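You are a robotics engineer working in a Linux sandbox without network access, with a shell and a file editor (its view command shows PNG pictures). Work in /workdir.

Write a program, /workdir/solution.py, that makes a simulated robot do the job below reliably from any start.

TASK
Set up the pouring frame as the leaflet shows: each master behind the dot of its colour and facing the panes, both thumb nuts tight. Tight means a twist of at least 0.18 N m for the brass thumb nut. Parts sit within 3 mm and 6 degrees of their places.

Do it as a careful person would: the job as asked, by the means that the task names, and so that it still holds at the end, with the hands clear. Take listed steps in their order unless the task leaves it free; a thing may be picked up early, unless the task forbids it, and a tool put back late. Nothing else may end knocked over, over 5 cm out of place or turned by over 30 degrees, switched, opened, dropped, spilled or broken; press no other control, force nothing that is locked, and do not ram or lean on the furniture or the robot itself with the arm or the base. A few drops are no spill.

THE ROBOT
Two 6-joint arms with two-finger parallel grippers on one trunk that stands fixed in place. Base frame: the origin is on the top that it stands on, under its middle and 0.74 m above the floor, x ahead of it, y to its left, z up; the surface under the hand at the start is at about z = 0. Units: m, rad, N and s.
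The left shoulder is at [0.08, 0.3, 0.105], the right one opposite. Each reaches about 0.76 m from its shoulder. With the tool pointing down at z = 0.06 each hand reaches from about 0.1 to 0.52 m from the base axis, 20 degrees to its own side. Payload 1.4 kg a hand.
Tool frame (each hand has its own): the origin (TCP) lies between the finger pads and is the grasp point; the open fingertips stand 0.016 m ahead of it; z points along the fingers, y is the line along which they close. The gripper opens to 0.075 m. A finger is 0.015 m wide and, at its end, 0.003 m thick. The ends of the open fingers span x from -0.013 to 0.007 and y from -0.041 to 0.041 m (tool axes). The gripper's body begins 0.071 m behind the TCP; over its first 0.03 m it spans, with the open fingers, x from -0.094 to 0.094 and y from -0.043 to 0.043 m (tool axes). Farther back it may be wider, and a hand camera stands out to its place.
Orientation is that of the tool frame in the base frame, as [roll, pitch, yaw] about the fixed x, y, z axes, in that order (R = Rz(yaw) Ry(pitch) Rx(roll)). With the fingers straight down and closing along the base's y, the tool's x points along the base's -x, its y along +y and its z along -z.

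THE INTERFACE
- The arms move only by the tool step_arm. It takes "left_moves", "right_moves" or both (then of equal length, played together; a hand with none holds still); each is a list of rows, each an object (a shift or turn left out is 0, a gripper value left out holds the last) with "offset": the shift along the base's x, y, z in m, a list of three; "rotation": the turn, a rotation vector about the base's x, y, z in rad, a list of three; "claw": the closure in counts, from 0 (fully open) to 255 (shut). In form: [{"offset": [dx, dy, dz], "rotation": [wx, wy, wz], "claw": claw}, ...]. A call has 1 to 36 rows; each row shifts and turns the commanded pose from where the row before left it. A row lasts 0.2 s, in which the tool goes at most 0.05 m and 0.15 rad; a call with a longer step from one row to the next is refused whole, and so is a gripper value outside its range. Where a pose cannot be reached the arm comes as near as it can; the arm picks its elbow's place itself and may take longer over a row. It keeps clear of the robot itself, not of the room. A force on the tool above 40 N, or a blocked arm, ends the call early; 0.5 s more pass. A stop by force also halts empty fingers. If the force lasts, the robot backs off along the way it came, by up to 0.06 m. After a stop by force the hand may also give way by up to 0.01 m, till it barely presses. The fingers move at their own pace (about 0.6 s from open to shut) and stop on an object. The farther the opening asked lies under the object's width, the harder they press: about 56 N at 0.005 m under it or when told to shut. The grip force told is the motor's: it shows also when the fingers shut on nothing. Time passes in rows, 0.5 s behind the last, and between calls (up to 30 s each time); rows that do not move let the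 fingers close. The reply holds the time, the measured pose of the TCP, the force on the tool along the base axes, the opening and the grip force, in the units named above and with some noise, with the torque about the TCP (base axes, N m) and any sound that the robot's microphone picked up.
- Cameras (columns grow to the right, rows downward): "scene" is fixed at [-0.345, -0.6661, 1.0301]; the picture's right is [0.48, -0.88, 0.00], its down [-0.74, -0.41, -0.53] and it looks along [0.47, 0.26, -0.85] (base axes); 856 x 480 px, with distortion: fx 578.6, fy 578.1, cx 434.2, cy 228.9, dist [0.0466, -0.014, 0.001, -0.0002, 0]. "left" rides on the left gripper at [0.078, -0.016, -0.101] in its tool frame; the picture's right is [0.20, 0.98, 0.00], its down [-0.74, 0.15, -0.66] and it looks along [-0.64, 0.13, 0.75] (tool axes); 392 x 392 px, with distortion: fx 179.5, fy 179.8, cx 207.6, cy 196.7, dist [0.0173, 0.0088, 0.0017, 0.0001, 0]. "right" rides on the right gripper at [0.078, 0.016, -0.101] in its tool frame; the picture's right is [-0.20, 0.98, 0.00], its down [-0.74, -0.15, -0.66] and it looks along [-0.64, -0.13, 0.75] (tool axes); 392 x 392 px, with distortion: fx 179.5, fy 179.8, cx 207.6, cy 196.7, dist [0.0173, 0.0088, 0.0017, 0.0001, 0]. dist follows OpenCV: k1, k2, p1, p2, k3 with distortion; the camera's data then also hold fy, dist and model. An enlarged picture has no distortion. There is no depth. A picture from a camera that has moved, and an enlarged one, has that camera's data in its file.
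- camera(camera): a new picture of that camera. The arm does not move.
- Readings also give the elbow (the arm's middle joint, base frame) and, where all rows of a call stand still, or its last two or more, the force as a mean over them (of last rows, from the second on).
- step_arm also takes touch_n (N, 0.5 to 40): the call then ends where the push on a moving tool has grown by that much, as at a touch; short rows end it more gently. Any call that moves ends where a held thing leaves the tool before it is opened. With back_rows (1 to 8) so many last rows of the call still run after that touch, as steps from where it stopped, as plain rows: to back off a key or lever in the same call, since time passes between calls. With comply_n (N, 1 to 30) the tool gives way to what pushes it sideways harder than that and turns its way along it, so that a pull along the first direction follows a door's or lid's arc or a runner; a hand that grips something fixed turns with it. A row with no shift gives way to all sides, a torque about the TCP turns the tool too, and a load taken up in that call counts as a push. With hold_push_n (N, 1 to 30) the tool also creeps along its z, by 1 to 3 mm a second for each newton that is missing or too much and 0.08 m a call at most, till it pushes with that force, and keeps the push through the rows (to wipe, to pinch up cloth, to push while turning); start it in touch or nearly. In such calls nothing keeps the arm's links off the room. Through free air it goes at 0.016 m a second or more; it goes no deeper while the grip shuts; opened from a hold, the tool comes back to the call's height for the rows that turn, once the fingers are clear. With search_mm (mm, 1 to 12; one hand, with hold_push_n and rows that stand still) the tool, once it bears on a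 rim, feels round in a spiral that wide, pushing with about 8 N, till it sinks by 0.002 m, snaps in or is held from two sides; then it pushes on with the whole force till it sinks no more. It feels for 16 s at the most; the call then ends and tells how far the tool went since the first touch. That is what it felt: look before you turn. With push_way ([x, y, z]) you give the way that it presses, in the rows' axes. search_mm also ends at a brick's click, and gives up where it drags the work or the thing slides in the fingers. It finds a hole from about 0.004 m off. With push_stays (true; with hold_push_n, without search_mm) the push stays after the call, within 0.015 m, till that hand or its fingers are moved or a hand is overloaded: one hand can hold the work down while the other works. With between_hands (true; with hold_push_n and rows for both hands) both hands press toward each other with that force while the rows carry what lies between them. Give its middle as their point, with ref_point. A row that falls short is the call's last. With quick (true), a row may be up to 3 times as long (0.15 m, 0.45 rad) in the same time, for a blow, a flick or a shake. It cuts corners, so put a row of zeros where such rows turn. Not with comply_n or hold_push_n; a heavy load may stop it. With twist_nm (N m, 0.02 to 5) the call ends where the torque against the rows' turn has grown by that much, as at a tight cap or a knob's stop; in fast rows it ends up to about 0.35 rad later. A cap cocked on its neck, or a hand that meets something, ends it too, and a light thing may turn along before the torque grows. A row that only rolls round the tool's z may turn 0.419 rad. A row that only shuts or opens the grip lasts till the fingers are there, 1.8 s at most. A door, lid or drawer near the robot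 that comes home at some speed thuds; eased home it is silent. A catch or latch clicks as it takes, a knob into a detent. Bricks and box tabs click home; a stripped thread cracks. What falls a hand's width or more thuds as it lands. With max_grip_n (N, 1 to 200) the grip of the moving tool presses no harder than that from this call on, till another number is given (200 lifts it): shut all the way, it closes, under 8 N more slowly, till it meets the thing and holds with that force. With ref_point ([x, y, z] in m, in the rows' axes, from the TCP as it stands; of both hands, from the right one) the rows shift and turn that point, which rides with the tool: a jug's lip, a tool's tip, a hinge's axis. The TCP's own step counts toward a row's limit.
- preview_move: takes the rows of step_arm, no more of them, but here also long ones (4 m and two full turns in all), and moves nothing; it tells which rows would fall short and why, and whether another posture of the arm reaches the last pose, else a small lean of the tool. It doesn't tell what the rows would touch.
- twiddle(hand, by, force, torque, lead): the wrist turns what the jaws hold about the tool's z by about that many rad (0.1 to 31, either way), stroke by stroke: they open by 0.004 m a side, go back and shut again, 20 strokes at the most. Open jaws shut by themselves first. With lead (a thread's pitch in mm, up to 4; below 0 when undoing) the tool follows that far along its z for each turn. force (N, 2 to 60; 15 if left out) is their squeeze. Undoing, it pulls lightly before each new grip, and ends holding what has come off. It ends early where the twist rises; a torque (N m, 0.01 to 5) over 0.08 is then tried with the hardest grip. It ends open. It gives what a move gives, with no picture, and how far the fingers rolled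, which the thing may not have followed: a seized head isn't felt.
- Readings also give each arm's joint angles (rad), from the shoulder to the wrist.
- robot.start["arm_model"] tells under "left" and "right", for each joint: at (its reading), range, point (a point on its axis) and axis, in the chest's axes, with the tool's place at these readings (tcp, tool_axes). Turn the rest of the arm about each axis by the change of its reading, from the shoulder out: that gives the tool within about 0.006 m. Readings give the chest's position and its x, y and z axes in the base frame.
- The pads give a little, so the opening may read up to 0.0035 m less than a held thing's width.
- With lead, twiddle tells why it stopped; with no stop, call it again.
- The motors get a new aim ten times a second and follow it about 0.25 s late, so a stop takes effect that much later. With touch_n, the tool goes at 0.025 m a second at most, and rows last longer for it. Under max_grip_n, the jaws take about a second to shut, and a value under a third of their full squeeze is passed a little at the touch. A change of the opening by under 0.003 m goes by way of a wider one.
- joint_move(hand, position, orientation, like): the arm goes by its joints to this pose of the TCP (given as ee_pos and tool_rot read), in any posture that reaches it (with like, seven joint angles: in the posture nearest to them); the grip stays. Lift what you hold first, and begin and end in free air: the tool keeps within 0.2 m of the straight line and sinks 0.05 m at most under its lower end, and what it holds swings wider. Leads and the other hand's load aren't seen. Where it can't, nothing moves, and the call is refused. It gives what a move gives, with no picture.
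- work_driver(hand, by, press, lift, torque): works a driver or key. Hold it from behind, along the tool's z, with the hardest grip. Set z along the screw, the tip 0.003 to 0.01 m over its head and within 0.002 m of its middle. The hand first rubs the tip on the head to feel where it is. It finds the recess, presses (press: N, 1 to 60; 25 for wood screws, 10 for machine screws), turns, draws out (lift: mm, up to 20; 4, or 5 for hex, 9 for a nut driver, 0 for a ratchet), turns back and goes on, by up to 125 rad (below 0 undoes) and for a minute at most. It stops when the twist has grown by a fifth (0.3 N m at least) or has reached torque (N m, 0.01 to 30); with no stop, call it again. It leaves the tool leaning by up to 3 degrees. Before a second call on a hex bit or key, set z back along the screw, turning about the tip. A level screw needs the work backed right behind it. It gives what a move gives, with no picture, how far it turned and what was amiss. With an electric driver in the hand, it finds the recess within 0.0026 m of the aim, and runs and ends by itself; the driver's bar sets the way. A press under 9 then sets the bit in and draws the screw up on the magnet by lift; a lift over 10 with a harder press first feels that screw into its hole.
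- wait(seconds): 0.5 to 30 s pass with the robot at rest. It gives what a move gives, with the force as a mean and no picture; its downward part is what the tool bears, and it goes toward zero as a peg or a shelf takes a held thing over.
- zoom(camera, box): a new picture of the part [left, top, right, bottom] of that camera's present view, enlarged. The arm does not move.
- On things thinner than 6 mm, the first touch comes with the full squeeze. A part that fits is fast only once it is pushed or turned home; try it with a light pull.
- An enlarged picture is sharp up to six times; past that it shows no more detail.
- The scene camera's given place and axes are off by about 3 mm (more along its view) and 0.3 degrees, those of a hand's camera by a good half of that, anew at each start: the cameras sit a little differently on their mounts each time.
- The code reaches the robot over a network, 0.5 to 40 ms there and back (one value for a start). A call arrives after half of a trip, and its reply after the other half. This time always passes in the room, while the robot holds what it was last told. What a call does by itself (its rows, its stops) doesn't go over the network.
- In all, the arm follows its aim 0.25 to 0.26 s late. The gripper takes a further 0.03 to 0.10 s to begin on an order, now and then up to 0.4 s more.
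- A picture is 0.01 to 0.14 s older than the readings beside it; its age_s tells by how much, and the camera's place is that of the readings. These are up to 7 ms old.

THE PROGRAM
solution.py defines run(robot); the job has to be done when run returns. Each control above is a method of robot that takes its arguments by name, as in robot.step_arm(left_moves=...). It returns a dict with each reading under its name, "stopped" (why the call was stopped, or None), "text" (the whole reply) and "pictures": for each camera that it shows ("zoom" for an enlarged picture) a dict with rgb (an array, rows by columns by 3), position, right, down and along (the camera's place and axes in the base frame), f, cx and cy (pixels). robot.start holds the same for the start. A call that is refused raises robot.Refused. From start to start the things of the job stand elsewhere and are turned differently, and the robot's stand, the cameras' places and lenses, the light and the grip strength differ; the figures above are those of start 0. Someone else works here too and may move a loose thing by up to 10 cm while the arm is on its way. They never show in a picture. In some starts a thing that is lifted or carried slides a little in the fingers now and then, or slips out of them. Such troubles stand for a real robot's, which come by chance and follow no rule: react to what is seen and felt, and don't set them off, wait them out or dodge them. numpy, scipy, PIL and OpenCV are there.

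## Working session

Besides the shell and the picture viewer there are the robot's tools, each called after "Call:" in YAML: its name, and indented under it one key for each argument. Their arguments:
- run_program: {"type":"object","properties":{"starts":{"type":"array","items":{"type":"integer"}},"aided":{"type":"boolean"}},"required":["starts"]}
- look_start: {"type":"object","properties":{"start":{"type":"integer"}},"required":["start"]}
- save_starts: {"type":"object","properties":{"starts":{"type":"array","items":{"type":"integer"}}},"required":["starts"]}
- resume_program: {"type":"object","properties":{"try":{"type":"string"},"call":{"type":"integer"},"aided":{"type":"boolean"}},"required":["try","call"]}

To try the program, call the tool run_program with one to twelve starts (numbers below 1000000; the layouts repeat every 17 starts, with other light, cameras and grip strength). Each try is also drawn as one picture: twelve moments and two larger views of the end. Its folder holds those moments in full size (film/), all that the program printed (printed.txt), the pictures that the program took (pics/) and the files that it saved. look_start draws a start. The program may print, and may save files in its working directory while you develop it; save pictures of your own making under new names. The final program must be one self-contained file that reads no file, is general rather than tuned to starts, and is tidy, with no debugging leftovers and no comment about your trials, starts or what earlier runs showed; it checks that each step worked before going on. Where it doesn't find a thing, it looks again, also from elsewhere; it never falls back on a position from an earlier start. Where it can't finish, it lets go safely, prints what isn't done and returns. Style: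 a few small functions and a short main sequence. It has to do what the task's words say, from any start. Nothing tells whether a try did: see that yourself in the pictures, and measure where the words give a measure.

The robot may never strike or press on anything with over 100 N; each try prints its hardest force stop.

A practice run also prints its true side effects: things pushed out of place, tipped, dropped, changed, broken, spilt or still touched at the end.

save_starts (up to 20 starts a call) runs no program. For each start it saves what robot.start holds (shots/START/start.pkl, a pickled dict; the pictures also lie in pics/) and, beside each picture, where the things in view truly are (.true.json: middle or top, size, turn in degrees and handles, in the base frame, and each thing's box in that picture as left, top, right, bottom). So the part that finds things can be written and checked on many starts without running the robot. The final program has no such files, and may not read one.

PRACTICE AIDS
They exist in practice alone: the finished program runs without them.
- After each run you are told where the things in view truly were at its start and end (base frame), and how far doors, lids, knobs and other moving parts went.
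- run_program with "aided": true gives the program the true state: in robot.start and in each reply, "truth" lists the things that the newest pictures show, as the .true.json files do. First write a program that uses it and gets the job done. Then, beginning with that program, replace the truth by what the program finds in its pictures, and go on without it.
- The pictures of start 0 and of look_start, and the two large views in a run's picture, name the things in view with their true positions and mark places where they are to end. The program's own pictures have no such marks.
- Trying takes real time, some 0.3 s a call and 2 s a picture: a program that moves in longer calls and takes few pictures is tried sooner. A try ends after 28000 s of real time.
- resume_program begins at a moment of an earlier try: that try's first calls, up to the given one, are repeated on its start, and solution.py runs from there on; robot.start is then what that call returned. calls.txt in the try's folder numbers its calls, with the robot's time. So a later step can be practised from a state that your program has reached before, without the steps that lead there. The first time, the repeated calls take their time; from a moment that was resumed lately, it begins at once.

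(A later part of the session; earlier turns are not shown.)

```bash
cd /workdir/dev; cat a_geom.py b_vision.py
```

```text
"""Sets up the pouring frame: formers, masters, dividers, panes, top plate and thumb nuts."""
import itertools

import cv2
import numpy as np
from numpy.linalg import inv, norm
from scipy.optimize import least_squares
from scipy.spatial import ConvexHull
from scipy.spatial.transform import Rotation

MM = 0.001
DEG = np.pi / 180
UP = np.array([0.0, 0.0, 1.0])


class Trouble(Exception):
    """A step did not work; the text says why."""


# ---------------------------------------------------------------- poses

def unit(v):
    return np.asarray(v, float) / norm(v)


def turn(vector):
    return cv2.Rodrigues(np.asarray(vector, float))[0]


def turn_vector(matrix):
    return Rotation.from_matrix(matrix).as_rotvec()


def pose(rot=np.eye(3), pos=(0, 0, 0)):
    T = np.tile(np.eye(4), np.broadcast_shapes(np.shape(rot)[:-2], np.shape(pos)[:-1]) + (1, 1))
    T[..., :3, :3], T[..., :3, 3] = rot, pos
    return T


def shift(x=0.0, y=0.0, z=0.0):
    return pose(pos=np.stack(np.broadcast_arrays(x, y, z), -1))


def flat(x, y, yaw=0.0, z=0.0):
    return pose(turn(UP * yaw), (x, y, z))


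def yaw_of(T):
    return np.arctan2(T[1, 0] - T[0, 1], T[0, 0] + T[1, 1])


def act(T, points):
    return np.asarray(points) @ np.swapaxes(T[..., :3, :3], -1, -2) + (T[:, None, :3, 3] if T.ndim > 2 else T[:3, 3])


def nudge(T, x):
    """T turned by x[:3] and shifted by x[3:], in its own axes."""
    return T @ pose(turn(x[:3]), x[3:])


def offset(A, B):
    """The nudge that takes A to B."""
    D = inv(A) @ B
    return np.concatenate([turn_vector(D[..., :3, :3]), D[..., :3, 3]], -1)


def adjoint(T):
    """Maps a nudge of (A @ T) to the same nudge of A."""
    R = T[:3, :3]
    return np.block([[R, np.zeros((3, 3))], [np.cross(T[:3, 3], R.T).T, R]])


def spread(degrees, millimetres):
    """Covariance of a nudge."""
    return np.diag(np.r_[np.ones(3) * degrees * DEG, np.ones(3) * millimetres * MM] ** 2)


# ---------------------------------------------------------------- shapes (built from mm)

def box(xs, ys, zs):
    return np.array(list(itertools.product(xs, ys, zs))) * MM


def outline(corners, z):
    return np.c_[np.array(corners, float), np.full(len(corners), z)] * MM


def ring(radius, z, x=0, y=0, n=24):
    a = np.arange(n) * 2 * np.pi / n
    return outline(np.c_[x + radius * np.cos(a), y + radius * np.sin(a)], z)


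def rect(hx, hy, z, x=0, y=0):
    return outline([(x - hx, y - hy), (x + hx, y - hy), (x + hx, y + hy), (x - hx, y + hy)], z)


def lathe(profile, x=0, y=0, n=24):
    return np.vstack([ring(r, z, x, y, n) for r, z in profile])


def face(points, x):
    """Points (y, z) on an upright face."""
    return np.c_[np.broadcast_to(x, len(points)), points] * MM


def disc(radius, z):
    return ring(radius, 0, 0, z)[:, :2] / MM


def slab(points, x):
    return np.vstack([face(points, x), face(points, -x)])


class Block:
    """A convex solid."""

    def __init__(self, points):
        hull = ConvexHull(points)
        eq = hull.equations
        self.points, self.planes = points, np.unique(eq.round(7), axis=0)
        self.edges = np.array([np.r_[points[np.delete(face, k)].ravel(), eq[i], eq[j]]
                               for i, face in enumerate(hull.simplices) for k, j in enumerate(hull.neighbors[i])
                               if j > i and eq[i, :3] @ eq[j, :3] < 0.99999])

    def seen_edges(self, eye):
        """Its outline and the sharp edges that face the eye."""
        E = self.edges
        a, b = E[:, 6:9] @ eye + E[:, 9] > 0, E[:, 10:13] @ eye + E[:, 13] > 0
        return E[(a != b) | (a & b & ((E[:, 6:9] * E[:, 10:13]).sum(1) < 0.5)), :6]

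    def hides(self, points, eye, grow):
        a = points @ self.planes[:, :3].T + self.planes[:, 3] - grow
        b = self.planes[:, :3] @ eye + self.planes[:, 3] - grow
        t = a / np.where(np.abs(a - b) < 1e-12, 1e-12, a - b)
        return np.where(a > 0, np.where(b > 0, 2, t), 0).max(1) < np.where((b > 0) & (a <= 0), t, 1).min(1)

    def skin(self, step):
        """Points about step apart all over its surface."""
        cloud = []
        for a, b, c in self.points[ConvexHull(self.points).simplices]:
            n = int(max(norm(b - a), norm(c - a)) / step * 1.5) + 1
            u, v = np.mgrid[:n + 1, :n + 1].reshape(2, -1, 1) / n
            cloud.append((a + u * (b - a) + v * (c - a))[(u + v)[:, 0] <= 1.0001])
        cloud = np.vstack([self.points] + cloud)
        return cloud[np.unique(np.round(cloud / step), axis=0, return_index=True)[1]]


class Shape:
    """What a thing looks like: outlined solids, closed loops, open lines, and solids that only hide."""

    def __init__(self, solids=(), loops=(), lines=(), covers=(), clear=False):
        self.solids, self.clear = [Block(s) for s in solids], clear
        self.blocks = self.solids + [Block(c) for c in covers]
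        self.lines = np.vstack([np.zeros((0, 6))] + [np.c_[p, np.roll(p, -1, 0)] for p in loops]
                               + [np.c_[p[:-1], p[1:]] for p in lines])
        self.points = np.vstack([self.lines[:, :3]] + [b.points for b in self.blocks])
        self.middle = (self.points.min(0) + self.points.max(0)) / 2


# ---------------------------------------------------------------- pictures

class View:
    """An undistorted picture. Poses named C are in its camera's axes."""

    def __init__(self, picture):
        self.rgb, self.f = picture["rgb"], picture["f"]
        self.centre = np.array([picture["cx"], picture["cy"]])
        u, _, v = np.linalg.svd(np.column_stack([picture["right"], picture["down"], picture["along"]]))
        self.T = pose(u @ v, picture["position"])
        self.tone = cv2.GaussianBlur(np.sqrt(self.rgb.astype(np.float32) / 255 + 0.02), (0, 0), 0.8)
        self.screens = []

    def pixels(self, points):
        return self.centre + self.f * points[..., :2] / np.maximum(points[..., 2:], 1e-3)

    def rays(self, uv):
        return np.concatenate([(uv - self.centre) / self.f, np.ones_like(uv[..., :1])], -1)

    def inside(self, uv):
        return ((uv > 3) & (uv < np.array(self.rgb.shape[1::-1]) - 4)).all(-1)

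    def read(self, image, uv):
        uv = uv.astype(np.float32)
        return cv2.remap(image, uv[..., 0], uv[..., 1], cv2.INTER_LINEAR, borderMode=cv2.BORDER_REPLICATE)

    def samples(self, shape, C, step=5):
        """Points along the visible edges of a shape: (points, their pixels, the edges' normals there)."""
        eye = inv(C)[:3, 3]
        E = np.vstack([shape.lines] + [s.seen_edges(eye) for s in shape.solids])
        a, b = act(C, E[:, :3]), act(C, E[:, 3:])
        length = np.minimum(norm(self.pixels(a) - self.pixels(b), axis=1), 2000)
        ends = np.r_[0, np.cumsum(length)]
        t = np.arange(step / 2, ends[-1], step)
        k = np.searchsorted(ends, t, "right") - 1
        along = E[k, 3:] - E[k, :3]
        points = E[k, :3] + ((t - ends[k]) / length[k])[:, None] * along
        keep = self.inside(self.pixels(act(C, points))) & (act(C, points)[:, 2] > 0.02)
        points, along = points[keep], along[keep]
        for other, D, grow in [(shape, C, -0.4 * MM)] + self.screens:
            for block in [] if other.clear else other.blocks:
                keep = ~block.hides(act(inv(D) @ C, points), inv(D)[:3, 3], grow)
                points, along = points[keep], along[keep]
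        uv = self.pixels(act(C, points))
        d = self.pixels(act(C, points + 1e-3 * along)) - uv
        return points, uv, d[:, ::-1] * [1, -1] / (norm(d, axis=1)[:, None] + 1e-12)

    def nearest_edges(self, uv, normals, reach):
        """How far along each normal the likeliest edge lies, and how strong it is."""
        t = np.arange(-reach - 1, reach + 1.01, 0.5)
        line = uv[:, None] + t[None, :, None] * normals[:, None]
        beside = (normals[:, ::-1] * [1, -1])[:, None]
        profile = sum(self.read(self.tone, line + k * beside) for k in (-1, 0, 1)) / 3
        slope, t = norm(profile[:, 2:] - profile[:, :-2], axis=2), t[2:-2]
        before, here, after = slope[:, :-2], slope[:, 1:-1], slope[:, 2:]
        merit = np.where((here >= after) & (here > before), np.sqrt(here) * np.exp(-0.5 * (t / (0.6 * reach)) ** 2), 0)
        k = np.arange(len(uv)), merit.argmax(1)
        bend = np.minimum(before[k] - 2 * here[k] + after[k], -1e-9)
        found = merit[k] > 0
        return np.where(found, t[k[1]] + 0.25 * (before[k] - after[k]) / bend, 0), here[k] * found


def slide_into_place(view, shape, starts, reach):
    """Slides each start pose over the picture by up to reach (m); returns the pose whose edges match best."""
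    reach = reach * view.f / norm(act(starts[0], shape.middle))
    k = max(1.0, reach / 25)
    small = cv2.resize(view.tone, None, fx=1 / k, fy=1 / k, interpolation=cv2.INTER_AREA)
    gx, gy, r = cv2.Sobel(small, -1, 1, 0) / 8, cv2.Sobel(small, -1, 0, 1) / 8, int(reach / k) + 1
    maps = []
    for a in np.arange(8) * np.pi / 8:
        across = norm(gx * np.cos(a) + gy * np.sin(a), axis=2)
        lengthwise = norm(gy * np.cos(a) - gx * np.sin(a), axis=2)
        maps.append(np.pad(cv2.GaussianBlur(np.tanh((across - lengthwise) / 0.02).astype(np.float32), (0, 0), 1), r + 2))
    best, most = starts[0], -1.0
    for C in starts:
        points, uv, normals = view.samples(shape, C, 3 * k)
        if len(points) < 8:
            continue
        score = np.zeros((2 * r + 1, 2 * r + 1), np.float32)
        sectors = np.round(np.arctan2(normals[:, 1], normals[:, 0]) * 8 / np.pi).astype(int) % 8
        for (x, y), sector in zip(((uv + 0.5) / k).astype(int) + 2, sectors):
            score += maps[sector][y:y + 2 * r + 1, x:x + 2 * r + 1]
        if score.max() / (len(uv) + 10) > most:
            most = score.max() / (len(uv) + 10)
            y, x = np.unravel_index(score.argmax(), score.shape)
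            middle = act(C, points.mean(0))
            moved = view.rays(view.pixels(middle) + k * np.array([x - r, y - r]))
            best = pose(turn(np.cross(unit(middle), unit(moved)))) @ C
    return best


def fit_edges(views, shape, C, expected, doubt, reaches=(6, 4, 3, 2.5, 2)):
    """Refines C on the edges, given an expected pose and its covariance: (C, information, share of edges met)."""
    prior = inv(doubt)
    for reach in reaches:
        matches = []
        for view in views:
            points, uv, normals = view.samples(shape, C)
            if len(points):
                along, strength = view.nearest_edges(uv, normals, reach)
                matches.append((view, points, uv + along[:, None] * normals, normals, np.clip(strength / 0.03, 0, 1)))
        if sum(len(m[1]) for m in matches) < 12:
            return C, np.zeros((6, 6)), 0.0
        for _ in range(3):
            info, pull, met = np.zeros((6, 6)), -prior @ offset(expected, C), []
            for view, points, found, normals, trust in matches:
                Q = act(C, points)
                miss = ((found - view.pixels(Q)) * normals).sum(1)
                g = np.c_[normals, -(normals * Q[:, :2]).sum(1) / Q[:, 2]] * (view.f / Q[:, 2:]) @ C[:3, :3]
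                J = np.c_[np.cross(points, g), g]
                weight = 0.5 * trust * (trust > 0.25) / (1 + (miss / (0.25 * reach)) ** 2)
                info += J.T @ (J * weight[:, None])
                pull += J.T @ (weight * miss)
                met.append((trust > 0.25) & (np.abs(miss) < 1.0))
            C = nudge(C, np.linalg.solve(info + prior, pull))
    return C, info, np.concatenate(met).mean()
```

```bash
cd /workdir/dev; cat c_shapes.py d_kin.py
```

```text
CELLS, WALLS, GROOVES, STUDS = (75, 25, -25, -75), (50, 0, -50), (14.4, -14.4), (109, -109)
DECK, PILLAR_TOP, STUD_TOP = 16, 86, 112
MASTER_HOLES, DIVIDER_SLOTS, PANE_SLOTS = (66, 22, -22, -66), (-55, 0, 55), (-21, 21)


def frame_shape():
    loops = [ring(7, DECK, -31, y) for y in CELLS] + [ring(5.35, DECK, 0, y) for y in CELLS]
    loops += [rect(13.4, 4.4, DECK, 0, y) for y in WALLS]
    half = [(21.7, 118.9), (21.7, 97.2), (18.2, 97.2), (18.2, 105.4), (10.6, 105.4), (10.6, 97.2)]
    lines, covers = [], []
    for s in (1, -1):
        loops += [outline([(x, s * y) for x, y in half + [(-x, y) for x, y in half[::-1]]], 85.8),
                  ring(2, STUD_TOP, 0, s * 109, 12)]
        lines += [box([x], [s * y], (18, 85)) for x in (-21.8, 21.8) for y in (97.1, 119)]
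        covers += [box((-21.7, 21.7), (s * 97.2, s * 118.9), (DECK, 85.8)), lathe([(3, 86), (3, 111.5)], 0, s * 109, 8)]
    return Shape([box((-41.7, 41.7), (-127.8, 127.8), (0, 15.7))], loops, lines, covers)


def master_shapes():
    stem = lathe([(1.5, 0), (2, 0.6), (2, 18)], n=8)
    band = [np.vstack([slab(disc(11.1, 28.7), 4.4), slab(disc(11.55, 28.7), 1.5)]), stem]
    rim, bore = disc(11.3, 28.7), disc(9.7, 28.7)
    thick, inner = (np.interp(p[:, 1], (17.4, 28.7, 40), (2.3, 2.7, 5.6)) for p in (rim, bore))
    signet = [np.vstack([slab(rim, thick), box((-4.2, 4.2), (-4.5, 4.5), [41.2])]), stem]
    stone = [slab(disc(11.1, 28.7), 2), lathe([(2.8, 39.8), (5.15, 45.7), (3.8, 47)], n=8), stem]
    a = np.linspace(-1.4, 2.3, 12)
    lobes = [np.r_[np.c_[6.4 + 6.5 * np.sin(a), 32.3 + 6.5 * np.cos(a)], [(1.1, 18)]] * (s, 1) for s in (1, -1)]
    return {"gold": Shape(band, [face(disc(9.8, 28.7), x) for x in (-4.4, 4.4)]),
            "silver": Shape(signet, [face(bore, inner), face(bore, -inner)]),
            "copper": Shape(stone, [face(disc(9.75, 28.7), x) for x in (-2, 2)]),
            "teal": Shape([stem], lines=[face(lobe, x) for lobe in lobes for x in (-2.95, 2.95)],
                          covers=[slab(np.r_[lobe, [(0, 18)]], 2.95) for lobe in lobes])}


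FRAME, MASTERS = frame_shape(), master_shapes()
FORMER = Shape([lathe([(3.3, 0), (4, 0.7), (4, 7)]), lathe([(7.95, 6.9), (7.95, 15.9), (4.85, 22)])], [ring(3.53, 22)])
NUT = Shape([lathe([(8, 0), (8, 6)]), lathe([(12.9, 5.9), (12.9, 14.9), (12.15, 16)])], [ring(3.3, 16), ring(12.15, 16)])
DIVIDER = Shape([box((-2.75, 2.75), (-11.8, 11.8), (0.2, 79.8))])
PANE = Shape([box((-2, 2), (-103, 103), (0, 70))], clear=True)
PLATE = Shape([box((-21.7, 21.7), (-118.7, 118.7), (0.2, 9.75))],
              [rect(10, 17, 10, 0, y) for y in CELLS] + [ring(3.45, 10, 0, y) for y in STUDS])
MASTER_BOARD = Shape([box((-45.9, 45.9), (-90, 90), (0, 13.9))],
                     [ring(r, 14, x, y) for y in MASTER_HOLES for x, r in ((-24.2, 4.6), (24.2, 3.2))])
DIVIDER_BOARD = Shape([box((-84.9, 84.9), (-27.85, 27.85), (0, 14.9))], [rect(4.1, 13, 15, x) for x in DIVIDER_SLOTS])
PANE_BOARD = Shape([box((-36.85, 36.85), (-110.9, 110.9), (0, 14.9))], [rect(2.6, 104.3, 15, x) for x in PANE_SLOTS])

FINGER = Shape(covers=[np.vstack([box((x, 6.2), (0, t), [z]) for x, t, z in rows]) for rows in (
    [(-5.5, 2.6, 15.5), (-29.3, 7.4, -12.1), (-38.4, 11.8, -22.6)],
    [(-38.4, 11.8, -22.6), (-64, 20, -41), (-93, 25, -51), (-93, 28, -62)])])
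FINGER_EDGE = np.array([(6.15, 52.71, -30.84), (6.19, 44.89, -12.12), (6.24, 40.06, 14.46), (6.24, 37.5, 14.46),
                        (-6.44, 37.5, 14.18), (-38.41, 38.88, -22.59)]) * MM
OPEN_FINGERS = Shape(lines=[FINGER_EDGE, FINGER_EDGE * [1, -1, 1]])


# ---------------------------------------------------------------- how each kind of part is handled

PINCH = shift(z=11 * MM)


def grips(width, floor, closing="y", lean=30, places=(0,), cost=0.0):
    """Ways to hold a part across its width, the fingertips down to floor: (tool pose on the part, width, cost)."""
    ways = []
    for a, along in itertools.product(np.arange(-lean, lean + 1, 7.5) * DEG, places):
        spot = shift(along * MM, 0, (floor + 4.5 * np.cos(a) + 6 * abs(np.sin(a))) * MM)
        tool = flat(0, 0, np.pi / 2 if closing == "x" else 0) @ spot @ pose(turn([0, np.pi + a, 0])) @ inv(PINCH)
        ways.append((tool, width * MM, cost + a ** 2 + (along / 80) ** 2))
    return ways


class Kind:
    """sink: how far it goes into its place; turns: in how many ways it can be turned there."""

    def __init__(self, shape, sink, turns, ways):
        self.shape, self.sink, self.grips = shape, sink * MM, ways
        self.turns = np.array([flat(0, 0, 2 * np.pi * k / turns) for k in range(turns)])
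        self.round, self.height = turns > 2, shape.points[:, 2].max()


KINDS = {
    "former": Kind(FORMER, 7, 24, grips(16, 8.8)),
    "gold": Kind(MASTERS["gold"], 10, 2, grips(9, 27, "x", 45) + grips(23, 23, cost=1)),
    "silver": Kind(MASTERS["silver"], 10, 2, grips(11, 28, "x", 45) + grips(23, 23, cost=1)),
    "copper": Kind(MASTERS["copper"], 10, 2, grips(10, 35, "x", 45, cost=1) + grips(22, 23)),
    "teal": Kind(MASTERS["teal"], 10, 2, grips(6, 25, "x", 45) + grips(26, 27, cost=1)),
    "divider": Kind(DIVIDER, 10, 2, grips(6, 62, "x", 45) + grips(24, 64, lean=45, cost=1)),
    "pane": Kind(PANE, 70, 2, grips(4, 57, "x", 45, (-75, -32, -25, -18, 18, 25, 32, 75))),
    "plate": Kind(PLATE, 26, 2, grips(44, 1.8, "x", places=(-25, 0, 25))),
    "nut": Kind(NUT, 16, 24, grips(26, 4)),
}


# ---------------------------------------------------------------- the arm's geometry, from its own base

BASES = {"left": np.array([0.06, 0.3, 0.0]), "right": np.array([0.06, -0.3, 0.0])}
UPPER_ARM, FOREARM, CRANK, WRIST, SHOULDER_OUT, SHOULDER_UP = 0.264, 0.2522, 0.2405, 0.074, 0.02, 0.105
PALM_TO_TCP = np.array([0.044, 0.0, 0.1661])
LOWEST = np.array([-2.583, -1.536, CRANK + 0.25, -1.536, -1.535, -2.059])
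HIGHEST = np.array([2.583, 2.059, 3.054, 1.536, 1.535, 2.059])
MASSES = np.array([1.3, 1.0, 0.45, 0.35, 0.7])


def forward(q):
    """For joint angles (..., 6): the tool's pose, the places of four joints from the shoulder on, and their axes."""
    a = np.moveaxis(np.asarray(q, float), -1, 0)[..., None]
    out = np.concatenate([np.cos(a[0]), np.sin(a[0]), 0 * a[0]], -1)
    across = np.cross(UP, out)
    upper, fore, last = (np.sin(b) * out + np.cos(b) * UP for b in (a[1], a[1] + a[2] - CRANK, a[1] + a[2] + a[3]))
    places = np.cumsum([SHOULDER_OUT * out + SHOULDER_UP * UP, UPPER_ARM * upper, FOREARM * fore, WRIST * last], 0)
    normal = np.cross(across, last)
    z = np.cos(a[4]) * last - np.sin(a[4]) * across
    x = np.cos(a[5]) * normal + np.sin(a[5]) * np.cross(z, normal)
    R = np.stack([x, np.cross(z, x), z], -1)
    return pose(R, places[3] + R @ PALM_TO_TCP), places, (across, across, across, normal)


def inverse(T):
    """Joint angles for tool poses; a pose out of reach gives a straight elbow."""
    R = T[..., :3, :3]
    palm = T[..., :3, 3] - R @ PALM_TO_TCP
    yaw = np.arctan2(palm[..., 1], palm[..., 0])
    c, s = np.cos(yaw)[..., None], np.sin(yaw)[..., None]
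    out, across, up = c * R[..., 0, :] + s * R[..., 1, :], c * R[..., 1, :] - s * R[..., 0, :], R[..., 2, :]
    pitch = np.arctan2(out[..., 2], up[..., 2]) % (2 * np.pi)
    normal = np.cos(pitch)[..., None] * out - np.sin(pitch)[..., None] * up
    r = np.hypot(palm[..., 0], palm[..., 1]) - WRIST * np.sin(pitch) - SHOULDER_OUT
    h = palm[..., 2] - WRIST * np.cos(pitch) - SHOULDER_UP
    bend = np.arccos(np.clip((r * r + h * h - UPPER_ARM ** 2 - FOREARM ** 2) / (2 * UPPER_ARM * FOREARM), -1, 1))
    lift = np.arctan2(r, h) - np.arctan2(FOREARM * np.sin(bend), UPPER_ARM + FOREARM * np.cos(bend))
    return np.stack([yaw, lift, bend + CRANK, pitch - lift - bend - CRANK, -np.arcsin(np.clip(across[..., 2], -1, 1)),
                     np.arctan2(-normal[..., 1], normal[..., 0])], -1)


def leeway(q):
    """How far the joints are from their nearest limit."""
    return np.minimum(q - LOWEST, HIGHEST - q).min(-1)


def gravity_torques(q):
    T, places, axes = forward(q)
    centres = [*(places[:-1] + places[1:]) / 2, places[3], T[..., :3, 3] + T[..., :3, :3] @ (-0.039, 0, -0.096)]
    levers = [sum(m * (c - place) for m, c in zip(MASSES[k:], centres[k:])) for k, place in enumerate(places)]
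    return np.stack([9.81 * (np.cross(UP, lever) * axis).sum(-1) for lever, axis in zip(levers, axes)], -1)


class Calibration:
    """Where the tool truly is at given readings: joint offsets, flex under gravity, and a tilt and shift of the base."""

    USUAL = np.r_[np.zeros(6), np.array([0.05, 0.05, 0.3, 0.8, 0, -0.5]) * DEG, np.zeros(9)]
    SIZES = np.r_[np.array([2, 1, 1.5, 3, 2, 2, 0.03, 0.1, 0.2, 0.4, 0.3, 0.5]) * DEG, np.full(3, 8 * MM),
                  np.full(3, 0.2 * DEG), np.full(3, 0.5 * MM)]

    def __init__(self, base):
        self.base, self.sightings = base, []
        self.adopt(np.zeros(len(self.SIZES)))

    def adopt(self, x):
        self.x, e = x, self.USUAL + x * self.SIZES
        self.offsets, self.flex = e[:6], e[6:10]
        self.stand, self.hand = pose(turn([*e[10:12], 0]), self.base + e[12:15]), nudge(np.eye(4), e[15:])

    def bend(self, q):
        return self.offsets + (self.flex * gravity_torques(q)) @ np.eye(6)[1:5]

    def tool(self, q):
        return self.stand @ forward(q + self.bend(q))[0] @ self.hand

    def joints(self, T):
        q = inverse(inv(self.stand) @ T @ inv(self.hand))
        return q - self.bend(q - self.bend(q))

    def learn(self, q, T, doubt):
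        """Takes in that the tool was seen at T, with that covariance, while the joints read q."""
        self.sightings.append((q, T, np.linalg.cholesky(inv(doubt + spread(0.15, 0.7))).T))
        qs, Ts, weights = (np.array(column) for column in zip(*self.sightings))

        def misses(x):
            self.adopt(x)
            return np.r_[(weights @ offset(Ts, self.tool(qs))[..., None]).ravel(), x]

        self.adopt(least_squares(misses, self.x, loss="soft_l1", f_scale=2, max_nfev=8).x)
```

```bash
cd /workdir/dev; cat e_arm.py f_sight.py g_plan.py
```

```text
# ---------------------------------------------------------------- cameras and arms

MOUNTS = {"left": pose(turn([-0.59938, -0.48795, 1.30454]), (0.07772, -0.016, -0.10148)),
          "right": pose(turn([-0.51501, -0.63291, 1.69051]), (0.07733, 0.01608, -0.1011))}
FULLY_OPEN = 0.075


class Camera:
    """The fixed camera."""

    doubt = spread(0.3, 3)

    def __init__(self, robot, name):
        self.robot, self.name, self.wide = robot, name, View(robot.start["pictures"][name])

    @property
    def pose(self):
        return self.wide.T

    @property
    def eye(self):
        return self.pose

    def screens(self):
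        return []

    def view(self, points=None, margin=0.0):
        """A new picture, enlarged round the points (base frame); None where they are out of sight."""
        size = np.array(self.wide.rgb.shape[1::-1])
        low, high = np.zeros(2), size
        if points is not None:
            points = act(inv(self.eye), points)
            uv, scale = self.wide.pixels(points), self.wide.f / np.median(norm(points, axis=1))
            low, high = np.maximum(uv.min(0) - margin * scale, 0), np.minimum(uv.max(0) + margin * scale, size)
            if (high - low).min() < 4:
                return None
            half = np.minimum(np.maximum(high - low, size * max(1 / 6, scale * MM / 4)), size) / 2
            middle = np.clip((low + high) / 2, half, size - half)
            low, high = middle - half, middle + half
        reply = self.robot.zoom(camera=self.name, box=[int(round(v)) for v in (*low, *high)])
        return View(reply["pictures"]["zoom"])


class Arm(Camera):
    """One arm with its hand camera. Its pose is the tool's true pose, as far as that is known."""

    def __init__(self, robot, name):
        super().__init__(robot, name)
        self.truth, self.mount, self.load = Calibration(BASES[name]), MOUNTS[name], None
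        self.note(robot.start)
        self.aim = self.read

    @property
    def pose(self):
        return self.truth.tool(self.q)

    @property
    def eye(self):
        return self.pose @ self.mount

    @property
    def doubt(self):
        count = len(self.truth.sightings)
        return spread(4, 15) if count == 0 else spread(1.5, 8) if count < 4 else spread(0.4, 3)

    def screens(self):
        return [(FINGER, self.pose @ np.diag([1, s, 1, 1]) @ shift(y=self.width / 2)) for s in (1, -1)]

    def note(self, reply):
        turned = Rotation.from_euler("xyz", reply[self.name + "_tool_rot"]).as_matrix()
        self.read = pose(turned, reply[self.name + "_ee_pos"] - BASES[self.name])
        self.q, self.width, self.reply = inverse(self.read), reply[self.name + "_gripper_width"], reply

    def send(self, rows, **options):
        """Plays the rows; False where a call ended early."""
        for k in range(0, len(rows), 36):
            self.note(self.robot.step_arm(**{self.name + "_moves": rows[k:k + 36]}, **options))
            if self.reply["stopped"] or any("out of reach" in key for key in self.reply):
                self.aim = self.read
                return False
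        return True

    def follow(self, path, pace=0.04, trust=1.0, **options):
        """Goes through the joint angles, in straight lines; trust is the share of the last miss to make up for."""
        poses = [nudge(self.aim, trust * offset(self.aim, self.read)), *forward(np.atleast_2d(path))[0]]
        steps = offset(np.array(poses[:-1]), np.array(poses[1:]))
        lengths = np.maximum(norm(steps[:, :3], axis=1) / (2.6 * pace), norm(steps[:, 3:], axis=1) / pace) + 1e-6
        ends = np.r_[0, np.cumsum(lengths)]
        t = np.linspace(0, 1, int(ends[-1] * 1.25) + 2)
        marks = np.interp(t - 0.25 * np.sin(2 * np.pi * t) / (2 * np.pi), ends / ends[-1], np.arange(len(ends)))
        legs = np.minimum(marks.astype(int), len(steps) - 1)
        stops = [nudge(poses[k], (m - k) * steps[k]) for m, k in zip(marks, legs)]
        self.aim = stops[-1]
        return self.send([{"offset": (B - A)[:3, 3].tolist(), "rotation": turn_vector(B[:3, :3] @ A[:3, :3].T).tolist()}
                          for A, B in zip(stops, stops[1:])], **options)

    def glide(self, T, pace=0.02, trust=0.6, **options):
        return self.follow(self.truth.joints(T), pace, trust, **options)

    def settle(self, T, tolerance=1 * MM):
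        """Goes straight to T and corrects until the tool is there."""
        for _ in range(6):
            self.glide(T, trust=0.6 if norm(offset(self.aim, self.read)[3:]) < 3 * MM else 1.0)
            miss = offset(T, self.pose)
            if norm(miss[3:]) < tolerance and norm(miss[:3]) < tolerance * 8:
                break
        return norm(miss[3:]) < tolerance + 2 * MM

    def set_jaws(self, width, **options):
        self.send([{"claw": int(round(255 * np.clip(1 - width / FULLY_OPEN, 0, 1)))}], **options)


# ---------------------------------------------------------------- looking

class Thing:
    """Its seat is its pose on its holder (a thing or an arm), or on the table where it has none."""

    def __init__(self, name, shape):
        self.name, self.shape = name, shape
        self.holder = self.seat = self.anchor = None

    @property
    def pose(self):
        return self.seat if self.holder is None else self.holder.pose @ self.seat

    def put(self, T, holder=None):
        self.holder, self.seat = holder, T if holder is None else inv(holder.pose) @ T


def seen_from(A, B, doubt):
    """A covariance of the pose A as one of the pose B, where both are one body."""
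    J = adjoint(inv(B) @ A)
    return J @ doubt @ J.T


def match(camera, shape, guess, doubt, reach=0.0, others=(), turns=(np.zeros(3),), views=None):
    """Fits a shape near a guessed pose in a new picture: (pose, information, share of its edges met)."""
    eye = camera.eye
    views = [v for v in views or [camera.view(act(guess, shape.points), reach + 4 * MM)] if v]
    if not views:
        return guess, np.zeros((6, 6)), 0.0
    screens = camera.screens() + [(t.shape, t.pose) for t in others]
    for view in views:
        view.screens = [(s, inv(eye) @ T, 1 * MM) for s, T in screens]
    C = expected = inv(eye) @ guess
    if reach:
        middle = shift(*shape.middle)
        C = slide_into_place(views[0], shape, [C @ middle @ pose(turn(t)) @ inv(middle) for t in turns], reach)
    C, info, met = fit_edges(views, shape, C, expected, doubt)
    return eye @ C, info, met


def find_mount(arm, views):
    """Finds how the camera sits on the hand from the outline of the open fingers."""
    C = inv(MOUNTS[arm.name])
    C, _, met = fit_edges(views, OPEN_FINGERS, slide_into_place(views[0], OPEN_FINGERS, [C], 5 * MM), C,
                          seen_from(inv(C), np.eye(4), spread(0.15, 1.7)))
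    if met > 0.5:
        arm.mount = inv(C)
    return met


def sight(arm, thing, others=()):
    """Measures where a thing on the table is from this hand; a landmark also teaches the arm its errors."""
    doubt = seen_from(arm.pose, thing.anchor, arm.doubt)
    sizes = np.sqrt(np.diag(doubt))
    turns = [UP * a * sizes[2] for a in ((0,) if sizes[2] < DEG else (-1.5, -0.75, 0, 0.75, 1.5))]
    T, info, met = match(arm, thing.shape, thing.anchor, doubt, 2.5 * sizes[3:].max(), others, turns)
    if met > 0.5:
        C = inv(arm.eye) @ T
        tool = thing.anchor @ inv(C) @ inv(arm.mount)
        unsure = inv(info + inv(spread(20, 100))) + spread((0, 0, 0.15), (1, 1, 0))
        arm.truth.learn(arm.q, tool, seen_from(thing.anchor, tool, unsure))
        thing.put(arm.eye @ C)
    return met


# ---------------------------------------------------------------- keeping clear, choosing grips and routes

def padded(points, pad):
    return np.c_[points, np.broadcast_to(pad, len(points))]


def hand_points():
    """Points on one finger and on the rest of the hand, each with the room it needs."""
    finger = np.vstack([FINGER.blocks[0].skin(4 * MM), FINGER.blocks[1].skin(11 * MM)])
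    body = [box((-94, 6), (-43, 43), (-62, -90)), np.r_[box([6], (-25, 25), (-78, -90)), box([94], (-28, 28), (-94, -120))]]
    return (padded(finger, np.clip(-0.06 * finger[:, 2], 0, None)),
            np.vstack([padded(Block(b).skin(16 * MM), 7 * MM) for b in body]
                      + [padded(box([-44], [0], (-110, -140)), 42 * MM)]))


FINGER_POINTS, BODY_POINTS = hand_points()
TABLE = box((-900, 900), (-1500, 1500), (-900, 0))
POLE = [box((-200, 65), (-75, 75), (0, 80)), box((-200, 30), (-110, 110), (80, 200)),
        box((-300, -20), (-200, 200), (200, 600))]
OWN_BASE, OTHER_ARM = box((-55, 55), (-55, 55), (0, 140)), box((-160, 100), (-130, 130), (0, 480))
CARRYING = np.array([(-0.1, 1.45, 1.2), (-0.4, 1.6, 1.3), (0.0, 1.2, 1.2), (-0.6, 1.6, 1.35)])


def box_gaps(points, pads, boxes):
    """For sets of points (N, P, 3): the least distance from each set to each box (pose, corners), up to 4 cm."""
    gaps = np.full((len(points), len(boxes)), 0.04)
    low, high = (points - pads[:, None]).min(1), (points + pads[:, None]).max(1)
    points = np.moveaxis(points, 2, 0).astype(np.float32)
    for k, (T, corners) in enumerate(boxes):
        extent = act(T, corners)
        near = ((low < extent.max(0) + 0.04) & (high > extent.min(0) - 0.04)).all(1)
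        if near.any():
            B = inv(T @ shift(*(corners.min(0) + corners.max(0)) / 2)).astype(np.float32)
            out = np.abs(np.tensordot(B[:3, :3], points[:, near], 1) + B[:3, 3, None, None])
            out -= np.ptp(corners, axis=0)[:, None, None] / 2
            gaps[near, k] = np.minimum((out.max(0) - pads).min(1), 0.04)
    return gaps


class Room:
    """The things found so far, and what else the arms must keep clear of."""

    def __init__(self):
        self.things, self.back = [], 0.44

    def others(self, *left_out):
        return [t for t in self.things if t.seat is not None and t not in left_out]

    def gaps(self, arm, q, width, load=None, left_out=None):
        """For joint angles (N, 6): the arm's distances to all things, and how far it reaches behind the work."""
        jaws = [(FINGER_POINTS + (0, width / 2, 0, 0)) * (1, s, 1, 1) for s in (1, -1)]
        cloud = np.vstack(jaws + [BODY_POINTS] + ([] if load is None else [padded(act(load.seat, load.skin), 0)]))
        joints = forward(q)[1] + BASES[arm.name]
        points = np.concatenate([act(arm.truth.tool(q), cloud[:, :3]), np.swapaxes(joints[1:], 0, 1)], 1)
        pads = np.r_[cloud[:, 3], 0.055, 0.05, 0.045]
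        boxes = [(np.eye(4), corners) for corners in [TABLE] + POLE]
        boxes += [(shift(*BASES[name]), OWN_BASE if name == arm.name else OTHER_ARM) for name in BASES]
        boxes += [(t.pose, corners) for t in self.others(arm.load, left_out) for corners in t.boxes]
        upper, hand = (joints[1] - joints[0])[:, None], points[:, :-3:7] - joints[0][:, None]
        along = np.clip((hand * upper).sum(2, keepdims=True) / UPPER_ARM ** 2, 0, 1)
        own = (norm(hand - along * upper, axis=2) - pads[:-3:7]).min(1) - 0.045
        behind = (points[..., 0] + pads - 0.25 * points[..., 2]).max(1) - self.back
        return np.c_[box_gaps(points, pads, boxes), own], behind

    def costs(self, arm, poses, rise, width, part):
        """How awkward it is to stand at each tool pose and to rise from there; infinite where it can't be done."""
        q = arm.truth.joints(poses.reshape(-1, 4, 4))
        spare = np.minimum(leeway(q), leeway(arm.truth.joints(shift(z=rise) @ poses.reshape(-1, 4, 4)))) - 0.05
        cost, ok = np.full(len(q), np.inf), spare > 0
        if ok.any():
            gaps, behind = self.gaps(arm, q[ok], width, left_out=part)
            low = act(arm.truth.tool(q[ok]), BODY_POINTS[:, :3])[..., 2].min(1)
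            cost[ok] = (np.where(gaps > 0.3 * MM, 8 * np.exp(-gaps / (2.5 * MM)), np.inf).sum(1)
                        + 3 * np.exp(-spare[ok] / 0.07) + np.logaddexp(0, behind / (8 * MM))
                        + np.logaddexp(0, (0.05 - low) / (10 * MM)))
        return cost.reshape(poses.shape[:-2])

    def clear_above(self, arm, T, least, width):
        """Joint angles straight above T, at least that high, where the hand and its load are well clear."""
        heights = least + np.arange(12) * 0.01
        q = arm.truth.joints(shift(z=heights) @ T)
        gaps = self.gaps(arm, q, width, arm.load)[0].min(1)
        merit = np.minimum(gaps, 0.025) - 0.05 * heights
        return q[np.where(np.minimum.accumulate(leeway(q)) > 0.05, merit, -1 - heights).argmax()]

    def route(self, arm, goal):
        """The clearest of several ways through the joint angles, lifted towards a carrying posture."""
        ends, best = np.array([arm.q, goal]), (np.inf, None)
        for share, posture in [(0, CARRYING[0])] + list(itertools.product((0.3, 0.6, 1), CARRYING)):
            lifted = ends + share * (np.c_[ends[:, 0], [posture] * 2, (0, 0), ends[:, 5]] - ends)
            corners = [arm.q, *lifted, goal]
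            path = np.vstack([np.linspace(a, b, int(norm((b - a) * (2, 2, 2, 1, 1, 1)) / 0.07) + 2)[1:]
                              for a, b in zip(corners, corners[1:])])
            if 0.02 * len(path) < best[0]:
                gaps, behind = self.gaps(arm, path, arm.width, arm.load)
                risk = 10 * np.exp(-gaps.min(1) / (5 * MM)) + 0.3 * np.logaddexp(0, behind / (8 * MM))
                best = min(best, (risk.sum() + 0.02 * len(path), gaps.min(), path), key=lambda way: way[0])
        if best[1] < 0:
            raise Trouble("no clear way for the %s arm" % arm.name)
        return best[2]
```

```bash
cd /workdir/dev; cat x1.py z_util.py t_plan.py lib.py build.py list.py mont.py; ls ../shots/0 ../shots/0/pics; cat ../shots/0/pics/*scene.true.json | head -60
```

```text
def viewpoints(arm, point, count, near=0.42, zmin=0.2):
    rng = np.random.default_rng(0)
    bearing = np.arctan2(*(point - BASES[arm.name])[1::-1])
    q = rng.uniform([bearing - .6, -.4, 1, .7, -.5, -1.6], [bearing + .6, .8, 1.9, 1.4, .5, 1.6], (3000, 6))
    T = arm.truth.tool(q); p = act(inv(T @ arm.mount), point[None])[:, 0]
    low = act(T, box((-94, 94), (-50, 50), (-90,)))
    ok = (T[:, 2, 3] > zmin) & (low[..., 2].min(1) > zmin) & (T[:, 0, 3] < .42) & (T[:, 0, 3] > .2) & (norm(p, axis=1) < near) & (p[:, 2] > .85 * norm(p, axis=1)) & (leeway(q) > .15) & (low[...,0].max(1)<.48)
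    q = q[ok]; chosen = [q[norm(p[ok], axis=1).argmin()]]
    while len(chosen) < count:
        chosen.append(q[norm((q[:, None] - chosen) * [2, 2, 2, 2, 1.5, .7], axis=2).min(1).argmax()])
    return sorted(chosen, key=lambda q: q[5])

def run(robot):
    arms = [Arm(robot, n) for n in ('left', 'right')]; scene = Camera(robot, 'scene'); saved = []
    tr = {}
    for t in robot.start['truth']: tr.setdefault(t['name'], []).append(t)
    HIGH = np.array([0, -.1, 1.45, 1.2, 0, 0]); PARK = np.array([1.9, -.3, 1.8, 1.2, 0, 0])
    for a, s in zip(arms, (1, -1)):
        a.follow(jpath(a.q, HIGH)); log('miss', dm(offset(a.aim, a.read)))
        views = [a.view(act(a.pose, OPEN_FINGERS.points), 8 * MM)]
        a.follow(jpath(a.q, PARK * [s, 1, 1, 1, 1, 1])); log('miss', dm(offset(a.aim, a.read)))
        views.append(a.view(act(a.pose, OPEN_FINGERS.points), 8 * MM))
        for vs in ([views[0]], [views[1]], views):
            log('mount', find_mount(a, vs), dm(offset(MOUNTS[a.name], a.mount)))
        cv2.imwrite(f'mount_{a.name}.jpg', overlay(views[0], OPEN_FINGERS, inv(a.mount), 2))
    frame = Thing('frame', FRAME); g = truth_pose(tr['pouring frame'][0])
    T, info, met = match(scene, FRAME, g, seen_from(scene.pose, g, scene.doubt) + spread((0, 0, 1), (3, 3, 0)), 12 * MM)
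    log('scene frame', met, dm(offset(g, T)))
    T, info, met = match(scene, FRAME, g, spread((.3, .3, 2), (5, 5, 2)), 12 * MM)
    log('scene frame', met, dm(offset(g, T)))
    frame.anchor = g
    for a, s in zip(arms, (1, -1)):
        qs = viewpoints(a, g[:3, 3] + UP * .03, 8)
        a.follow(jpath(a.q, np.r_[qs[0][0], HIGH[1:]]))
        for q in qs:
            a.follow(jpath(a.q, q)); miss = dm(offset(a.aim, a.read)); before = a.pose; t0 = time.process_time()
            met = sight(a, frame)
            log(a.name, a.q, 'miss', miss, 'met %.2f' % met, 'jump', dm(offset(before, a.pose)), 'rest', dm(offset(g, frame.pose)) if met > .5 else None, '%.1fs' % (time.process_time() - t0))
        log(a.truth.x)
        names = ['aluminium divider', 'blue top plate'] if s > 0 else ['gold band master', 'teal heart master', 'silver signet master', 'copper stone master', 'brass thumb nut', 'brass sprue former', 'clear pane']
        for name in names:
            if name not in tr: continue
            t = tr[name][0 if name != 'aluminium divider' else 1]; c = np.array(t['centre']); big = max(t['size']) > .06
            for k, q in enumerate(viewpoints(a, c, 4, .3, .145)):
                a.follow(np.r_[jpath(a.q, (a.q + q) / 2 - [0, .15, .1, 0, 0, 0]), jpath((a.q + q) / 2 - [0, .15, .1, 0, 0, 0], q)]); a.follow(q)
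                v = a.view(c + box((-1, 1), (-1, 1), (-1, 1)) * (90 if big else 22)); saved.append((t, k, v.rgb, v.f, v.centre, a.eye, a.screens()[0][1], a.screens()[1][1]))
                if 'teal' in name:
                    v = a.view(c + box((-1, 1), (-1, 1), (-1, 1)) * 100); saved.append((dict(t, name='mboard'), k, v.rgb, v.f, v.centre, a.eye, a.screens()[0][1], a.screens()[1][1]))
        a.follow(np.r_[jpath(a.q, np.r_[a.q[0], HIGH[1:]]), jpath(np.r_[a.q[0], HIGH[1:]], PARK * [s, 1, 1, 1, 1, 1])])
    pickle.dump((saved, tr), open('views.pkl', 'wb'))


import pickle, time, os
np.set_printoptions(precision=2, suppress=True, linewidth=200)
LOG = open('log.txt', 'w')
def log(*a): print(*a, file=LOG, flush=True)
def dm(x): return np.r_[x[:3] / DEG, x[3:] / MM]
def overlay(view, shape, C, scale=1):
    im = cv2.resize(np.ascontiguousarray(view.rgb[:, :, ::-1]), None, fx=scale, fy=scale, interpolation=cv2.INTER_CUBIC)
    p, uv, n = view.samples(shape, C)
    if len(p):
        a, s = view.nearest_edges(uv, n, 3)
        for u, ok in zip(uv, (abs(a) < 1.2) & (s > 0.0075)):
            cv2.circle(im, tuple(((u + .5) * scale * 4 - 2).round().astype(int)), 3, (0, 255, 0) if ok else (0, 0, 255), -1, cv2.LINE_AA, 2)
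    return im
def truth_pose(t, turn_=90):
    return flat(t['centre'][0], t['centre'][1], np.radians(t['yaw'] + turn_), t['foot_top_z'][0])
def jpath(a, b):
    return np.linspace(a, b, int(np.abs(a - b).max() / 0.05) + 2)[1:]
exec(open('/workdir/dev/lib.py').read())
import json,time
class Part(Thing):
    def __init__(s,name): super().__init__(name,KINDS[name].shape); s.kind=KINDS[name]
def bounds(b): return box(*zip(b.points.min(0)/MM,b.points.max(0)/MM))
def mk(t):
    t.boxes=[bounds(b) for b in t.shape.blocks] if t.shape is FRAME else [bounds(t.shape)]; return t
NAMES={'former':'former','band':'gold','signet':'silver','stone':'copper','heart':'teal','aluminium divider':'divider','clear pane':'pane','top plate':'plate','thumb nut':'nut'}
for s in map(int,sys.argv[1:]):
    class R: start=pickle.load(open(f'shots/{s}/start.pkl','rb'))
    arms=[Arm(R,n) for n in BASES]; room=Room(); t0=time.time()
    tr={}
    for c in ('scene','left','right'):
        for t in json.load(open(f'shots/{s}/pics/000_{c}.true.json'))['things']: tr[(t['name'],*t['centre'])]=t
    for t in tr.values():
        if 'pouring frame' in t['name']: F=mk(Thing('frame',FRAME)); F.put(truth_pose(t)); room.things.append(F)
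        for k,n in NAMES.items():
            if k in t['name']: p=mk(Part(n)); p.put(truth_pose(t,0 if n=='divider' else 90)); room.things.append(p)
    room.back=max(act(t.pose,t.shape.points)[:,0].max()+(.02 if t.name=='plate' else .035) for t in room.things if t.name in('plate','pane'))
    seats={'former':[shift(0,y*MM,.009) for y in CELLS],'divider':[flat(0,y*MM,np.pi/2,.006) for y in WALLS],'pane':[shift(x*MM,0,.016) for x in GROOVES],'plate':[shift(z=.086)],'nut':[shift(0,y*MM,.096) for y in STUDS]}
    for n,y in zip(('silver','gold','copper','teal'),CELLS): seats[n]=[shift(0,y*MM,.021)]
    print('==',s)
    for n in KINDS:
        K=KINDS[n]; parts=[p for p in room.things if p.name==n]; out=[]
        G=np.array([g[0] for g in K.grips]); W=np.array([g[1] for g in K.grips]); own=np.array([g[2] for g in K.grips])
        def cost(arm,T,rise,extra,p):
            c=np.zeros(len(G))
            for w in set(W): c[W==w]=room.costs(arm,T@K.turns[:,None]@G[W==w],rise,w+extra,p).min(0)
            return c
        free=list(seats[n])
        while parts:
            A=np.array([[cost(a,p.pose,.025,.014,p) for a in arms] for p in parts]); B=np.array([[cost(a,F.pose@S,K.sink+.008,.008,None) for a in arms] for S in free])
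            C=A[:,None]+B[None]+own; M=np.minimum(C.min((2,3)),99)
            perm=min(itertools.permutations(range(len(free)),len(parts)),key=lambda pm:sum(M[i,j] for i,j in enumerate(pm)))
            i=min(range(len(parts)),key=lambda i:M[i,perm[i]]); j=perm[i]; a,g=np.unravel_index(C[i,j].argmin(),C[i,j].shape)
            out.append('%s%.0f+%.0f(%d,%d)'%('LR'[a],A[i,a,g],B[j,a,g],np.degrees(np.arccos(-G[g][2,2])),W[g]*1e3) if M[i,j]<99 else 'X[%.0f,%.0f]'%(A[i].min(),B[j].min()))
            parts.pop(i).put(F.pose@free.pop(j))
        print(n,*out,end=' | ')
    print('%.1fs'%(time.time()-t0))
import sys,os,pickle; sys.path.insert(0,'/workdir/dev')
from build import src,ALL
from mont import mont
os.chdir('/tmp'); exec(src(ALL+['z_util'])); os.chdir('/workdir')
def mkview(rgb,f,c,T): return View(dict(rgb=rgb,f=f,cx=c[0],cy=c[1],right=T[:3,0],down=T[:3,1],along=T[:3,2],position=T[:3,3]))
import sys,glob
def src(files): return ''.join(open(f'/workdir/dev/{f}.py').read() for f in files)
ALL=[f.split('/')[-1][:-3] for f in sorted(glob.glob('/workdir/dev/[a-m]_*.py'))]
if __name__=='__main__':
    open('/workdir/solution.py','w').write(src(ALL+sys.argv[1:]))
import json,pickle,numpy as np
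for s in range(17):
    d=pickle.load(open(f'shots/{s}/start.pkl','rb'))
    p=d['pictures']['scene']
    print('==',s,'cam',p['position'],p['along'],p['f'],p['rgb'].shape, 'L',d['left_ee_pos'],'R',d['right_ee_pos'], d['pictures']['right']['f'],d['pictures']['right']['rgb'].shape)
    th={}
    for c in ['scene','left','right']:
        for t in json.load(open(f'shots/{s}/pics/000_{c}.true.json'))['things']:
            th[(t['name'],tuple(t['centre']))]=t
    out={}
    for k in sorted(th):
        t=th[k]; out.setdefault(t['name'],[]).append('(%.3f,%.3f,%.3f|%d%s)'%(*t['centre'],t['yaw'],' T%d'%t['tilt'] if t['tilt'] else ''))
    print('; '.join(k.split()[-2][:4]+k.split()[-1][:4]+' '+''.join(v) for k,v in out.items()))
import sys,cv2,numpy as np,glob
def mont(ims,cols,out='/workdir/dev/v/a.jpg',scale=1):
    ims=[cv2.resize(i,None,fx=scale,fy=scale,interpolation=cv2.INTER_AREA if scale<1 else cv2.INTER_CUBIC) if scale!=1 else i for i in ims]
    h=max(i.shape[0] for i in ims);w=max(i.shape[1] for i in ims)
    ims=[cv2.copyMakeBorder(i,0,h-i.shape[0],0,w-i.shape[1],0) for i in ims]
    while len(ims)%cols: ims.append(ims[0]*0)
    cv2.imwrite(out,np.vstack([np.hstack(ims[i:i+cols]) for i in range(0,len(ims),cols)]),[1,92])
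if __name__=='__main__':
    d,cols,scale=sys.argv[1],int(sys.argv[2]),float(sys.argv[3])
    d=glob.glob(f'/workdir/runs/{d}*')[0]
    ims=[]
    for n in sys.argv[4:]:
        f=sorted(glob.glob(f'{d}/pics/{int(n):03d}_*.png'))[0]; im=cv2.imread(f); cv2.putText(im,n,(3,14),0,.5,(0,0,255),1); ims.append(im)
    mont(ims,cols,scale=scale)
../shots/0:
pics
start.pkl

../shots/0/pics:
000_left.json
000_left.png
000_left.true.json
000_right.json
000_right.png
000_right.true.json
000_scene.json
000_scene.png
000_scene.true.json
{"time_s": 0.0, "things": [{"name": "pouring frame", "centre": [0.26, -0.265, 0.056], "size": [0.256, 0.084, 0.112], "yaw": -87.0, "tilt": 0, "foot_top_z": [0.0, 0.112], "box": [346, 149, 468, 236]}, {"name": "brass sprue former", "centre": [0.051, -0.441, 0.011], "size": [0.016, 0.016, 0.022], "yaw": -60.0, "tilt": 0, "foot_top_z": [0.0, 0.022], "box": [426, 307, 434, 317]}, {"name": "silver signet master", "centre": [0.263, -0.589, 0.026], "size": [0.023, 0.011, 0.041], "yaw": -86.0, "tilt": 0, "foot_top_z": [0.005, 0.046], "box": [542, 248, 554, 261]}, {"name": "brass sprue former", "centre": [0.106, -0.666, 0.011], "size": [0.016, 0.016, 0.022], "yaw": 41.0, "tilt": 0, "foot_top_z": [0.0, 0.022], "box": [546, 337, 555, 348]}, {"name": "gold band master", "centre": [0.257, -0.501, 0.025], "size": [0.023, 0.009, 0.04], "yaw": -86.0, "tilt": 0, "foot_top_z": [0.005, 0.045], "box": [500, 233, 512, 245]}, {"name": "brass sprue former", "centre": [0.422, -0.74, 0.011], "size": [0.016, 0.016, 0.022], "yaw": -14.0, "tilt": 0, "foot_top_z": [0.0, 0.022], "box": [640, 227, 649, 237]}, {"name": "copper stone master", "centre": [0.267, -0.633, 0.029], "size": [0.023, 0.01, 0.047], "yaw": -86.0, "tilt": 0, "foot_top_z": [0.005, 0.052], "box": [563, 256, 575, 268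]}, {"name": "brass sprue former", "centre": [0.048, -0.511, 0.011], "size": [0.016, 0.016, 0.022], "yaw": -15.0, "tilt": 0, "foot_top_z": [0.0, 0.022], "box": [458, 325, 467, 335]}, {"name": "teal heart master", "centre": [0.26, -0.545, 0.025], "size": [0.026, 0.006, 0.039], "yaw": -86.0, "tilt": 0, "foot_top_z": [0.005, 0.044], "box": [521, 241, 533, 252]}, {"name": "aluminium divider", "centre": [0.273, -0.068, 0.044], "size": [0.006, 0.024, 0.08], "yaw": 6.0, "tilt": 0, "foot_top_z": [0.004, 0.084], "box": [323, 135, 338, 160]}, {"name": "aluminium divider", "centre": [0.328, -0.062, 0.044], "size": [0.006, 0.024, 0.08], "yaw": 6.0, "tilt": 0, "foot_top_z": [0.004, 0.084], "box": [336, 117, 350, 142]}, {"name": "aluminium divider", "centre": [0.382, -0.056, 0.044], "size": [0.006, 0.024, 0.08], "yaw": 6.0, "tilt": 0, "foot_top_z": [0.004, 0.084], "box": [347, 100, 361, 126]}, {"name": "clear pane", "centre": [0.355, -0.584, 0.04], "size": [0.206, 0.004, 0.07], "yaw": -90.0, "tilt": 0, "foot_top_z": [0.005, 0.075], "box": [516, 187, 616, 245]}, {"name": "clear pane", "centre": [0.397, -0.585, 0.04], "size": [0.206, 0.004, 0.07], "yaw": -90.0, "tilt": 0, "foot_top_z": [0.005, 0.075], "box": [525, 173, 624, 228]}, {"name": "blue top plate", "centre": [0.378, -0.325, 0.005], "size": [0.238, 0.044, 0.01], "yaw": -98.0, "tilt": 0, "foot_top_z": [0.0, 0.01], "box": [409, 140, 507, 206]}, {"name": "brass thumb nut", "centre": [0.216, -0.706, 0.008], "size": [0.026, 0.026, 0.016], "yaw": -89.0, "tilt": 0, "foot_top_z": [0.0, 0.016], "box": [585, 297, 601, 312]}]}
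```

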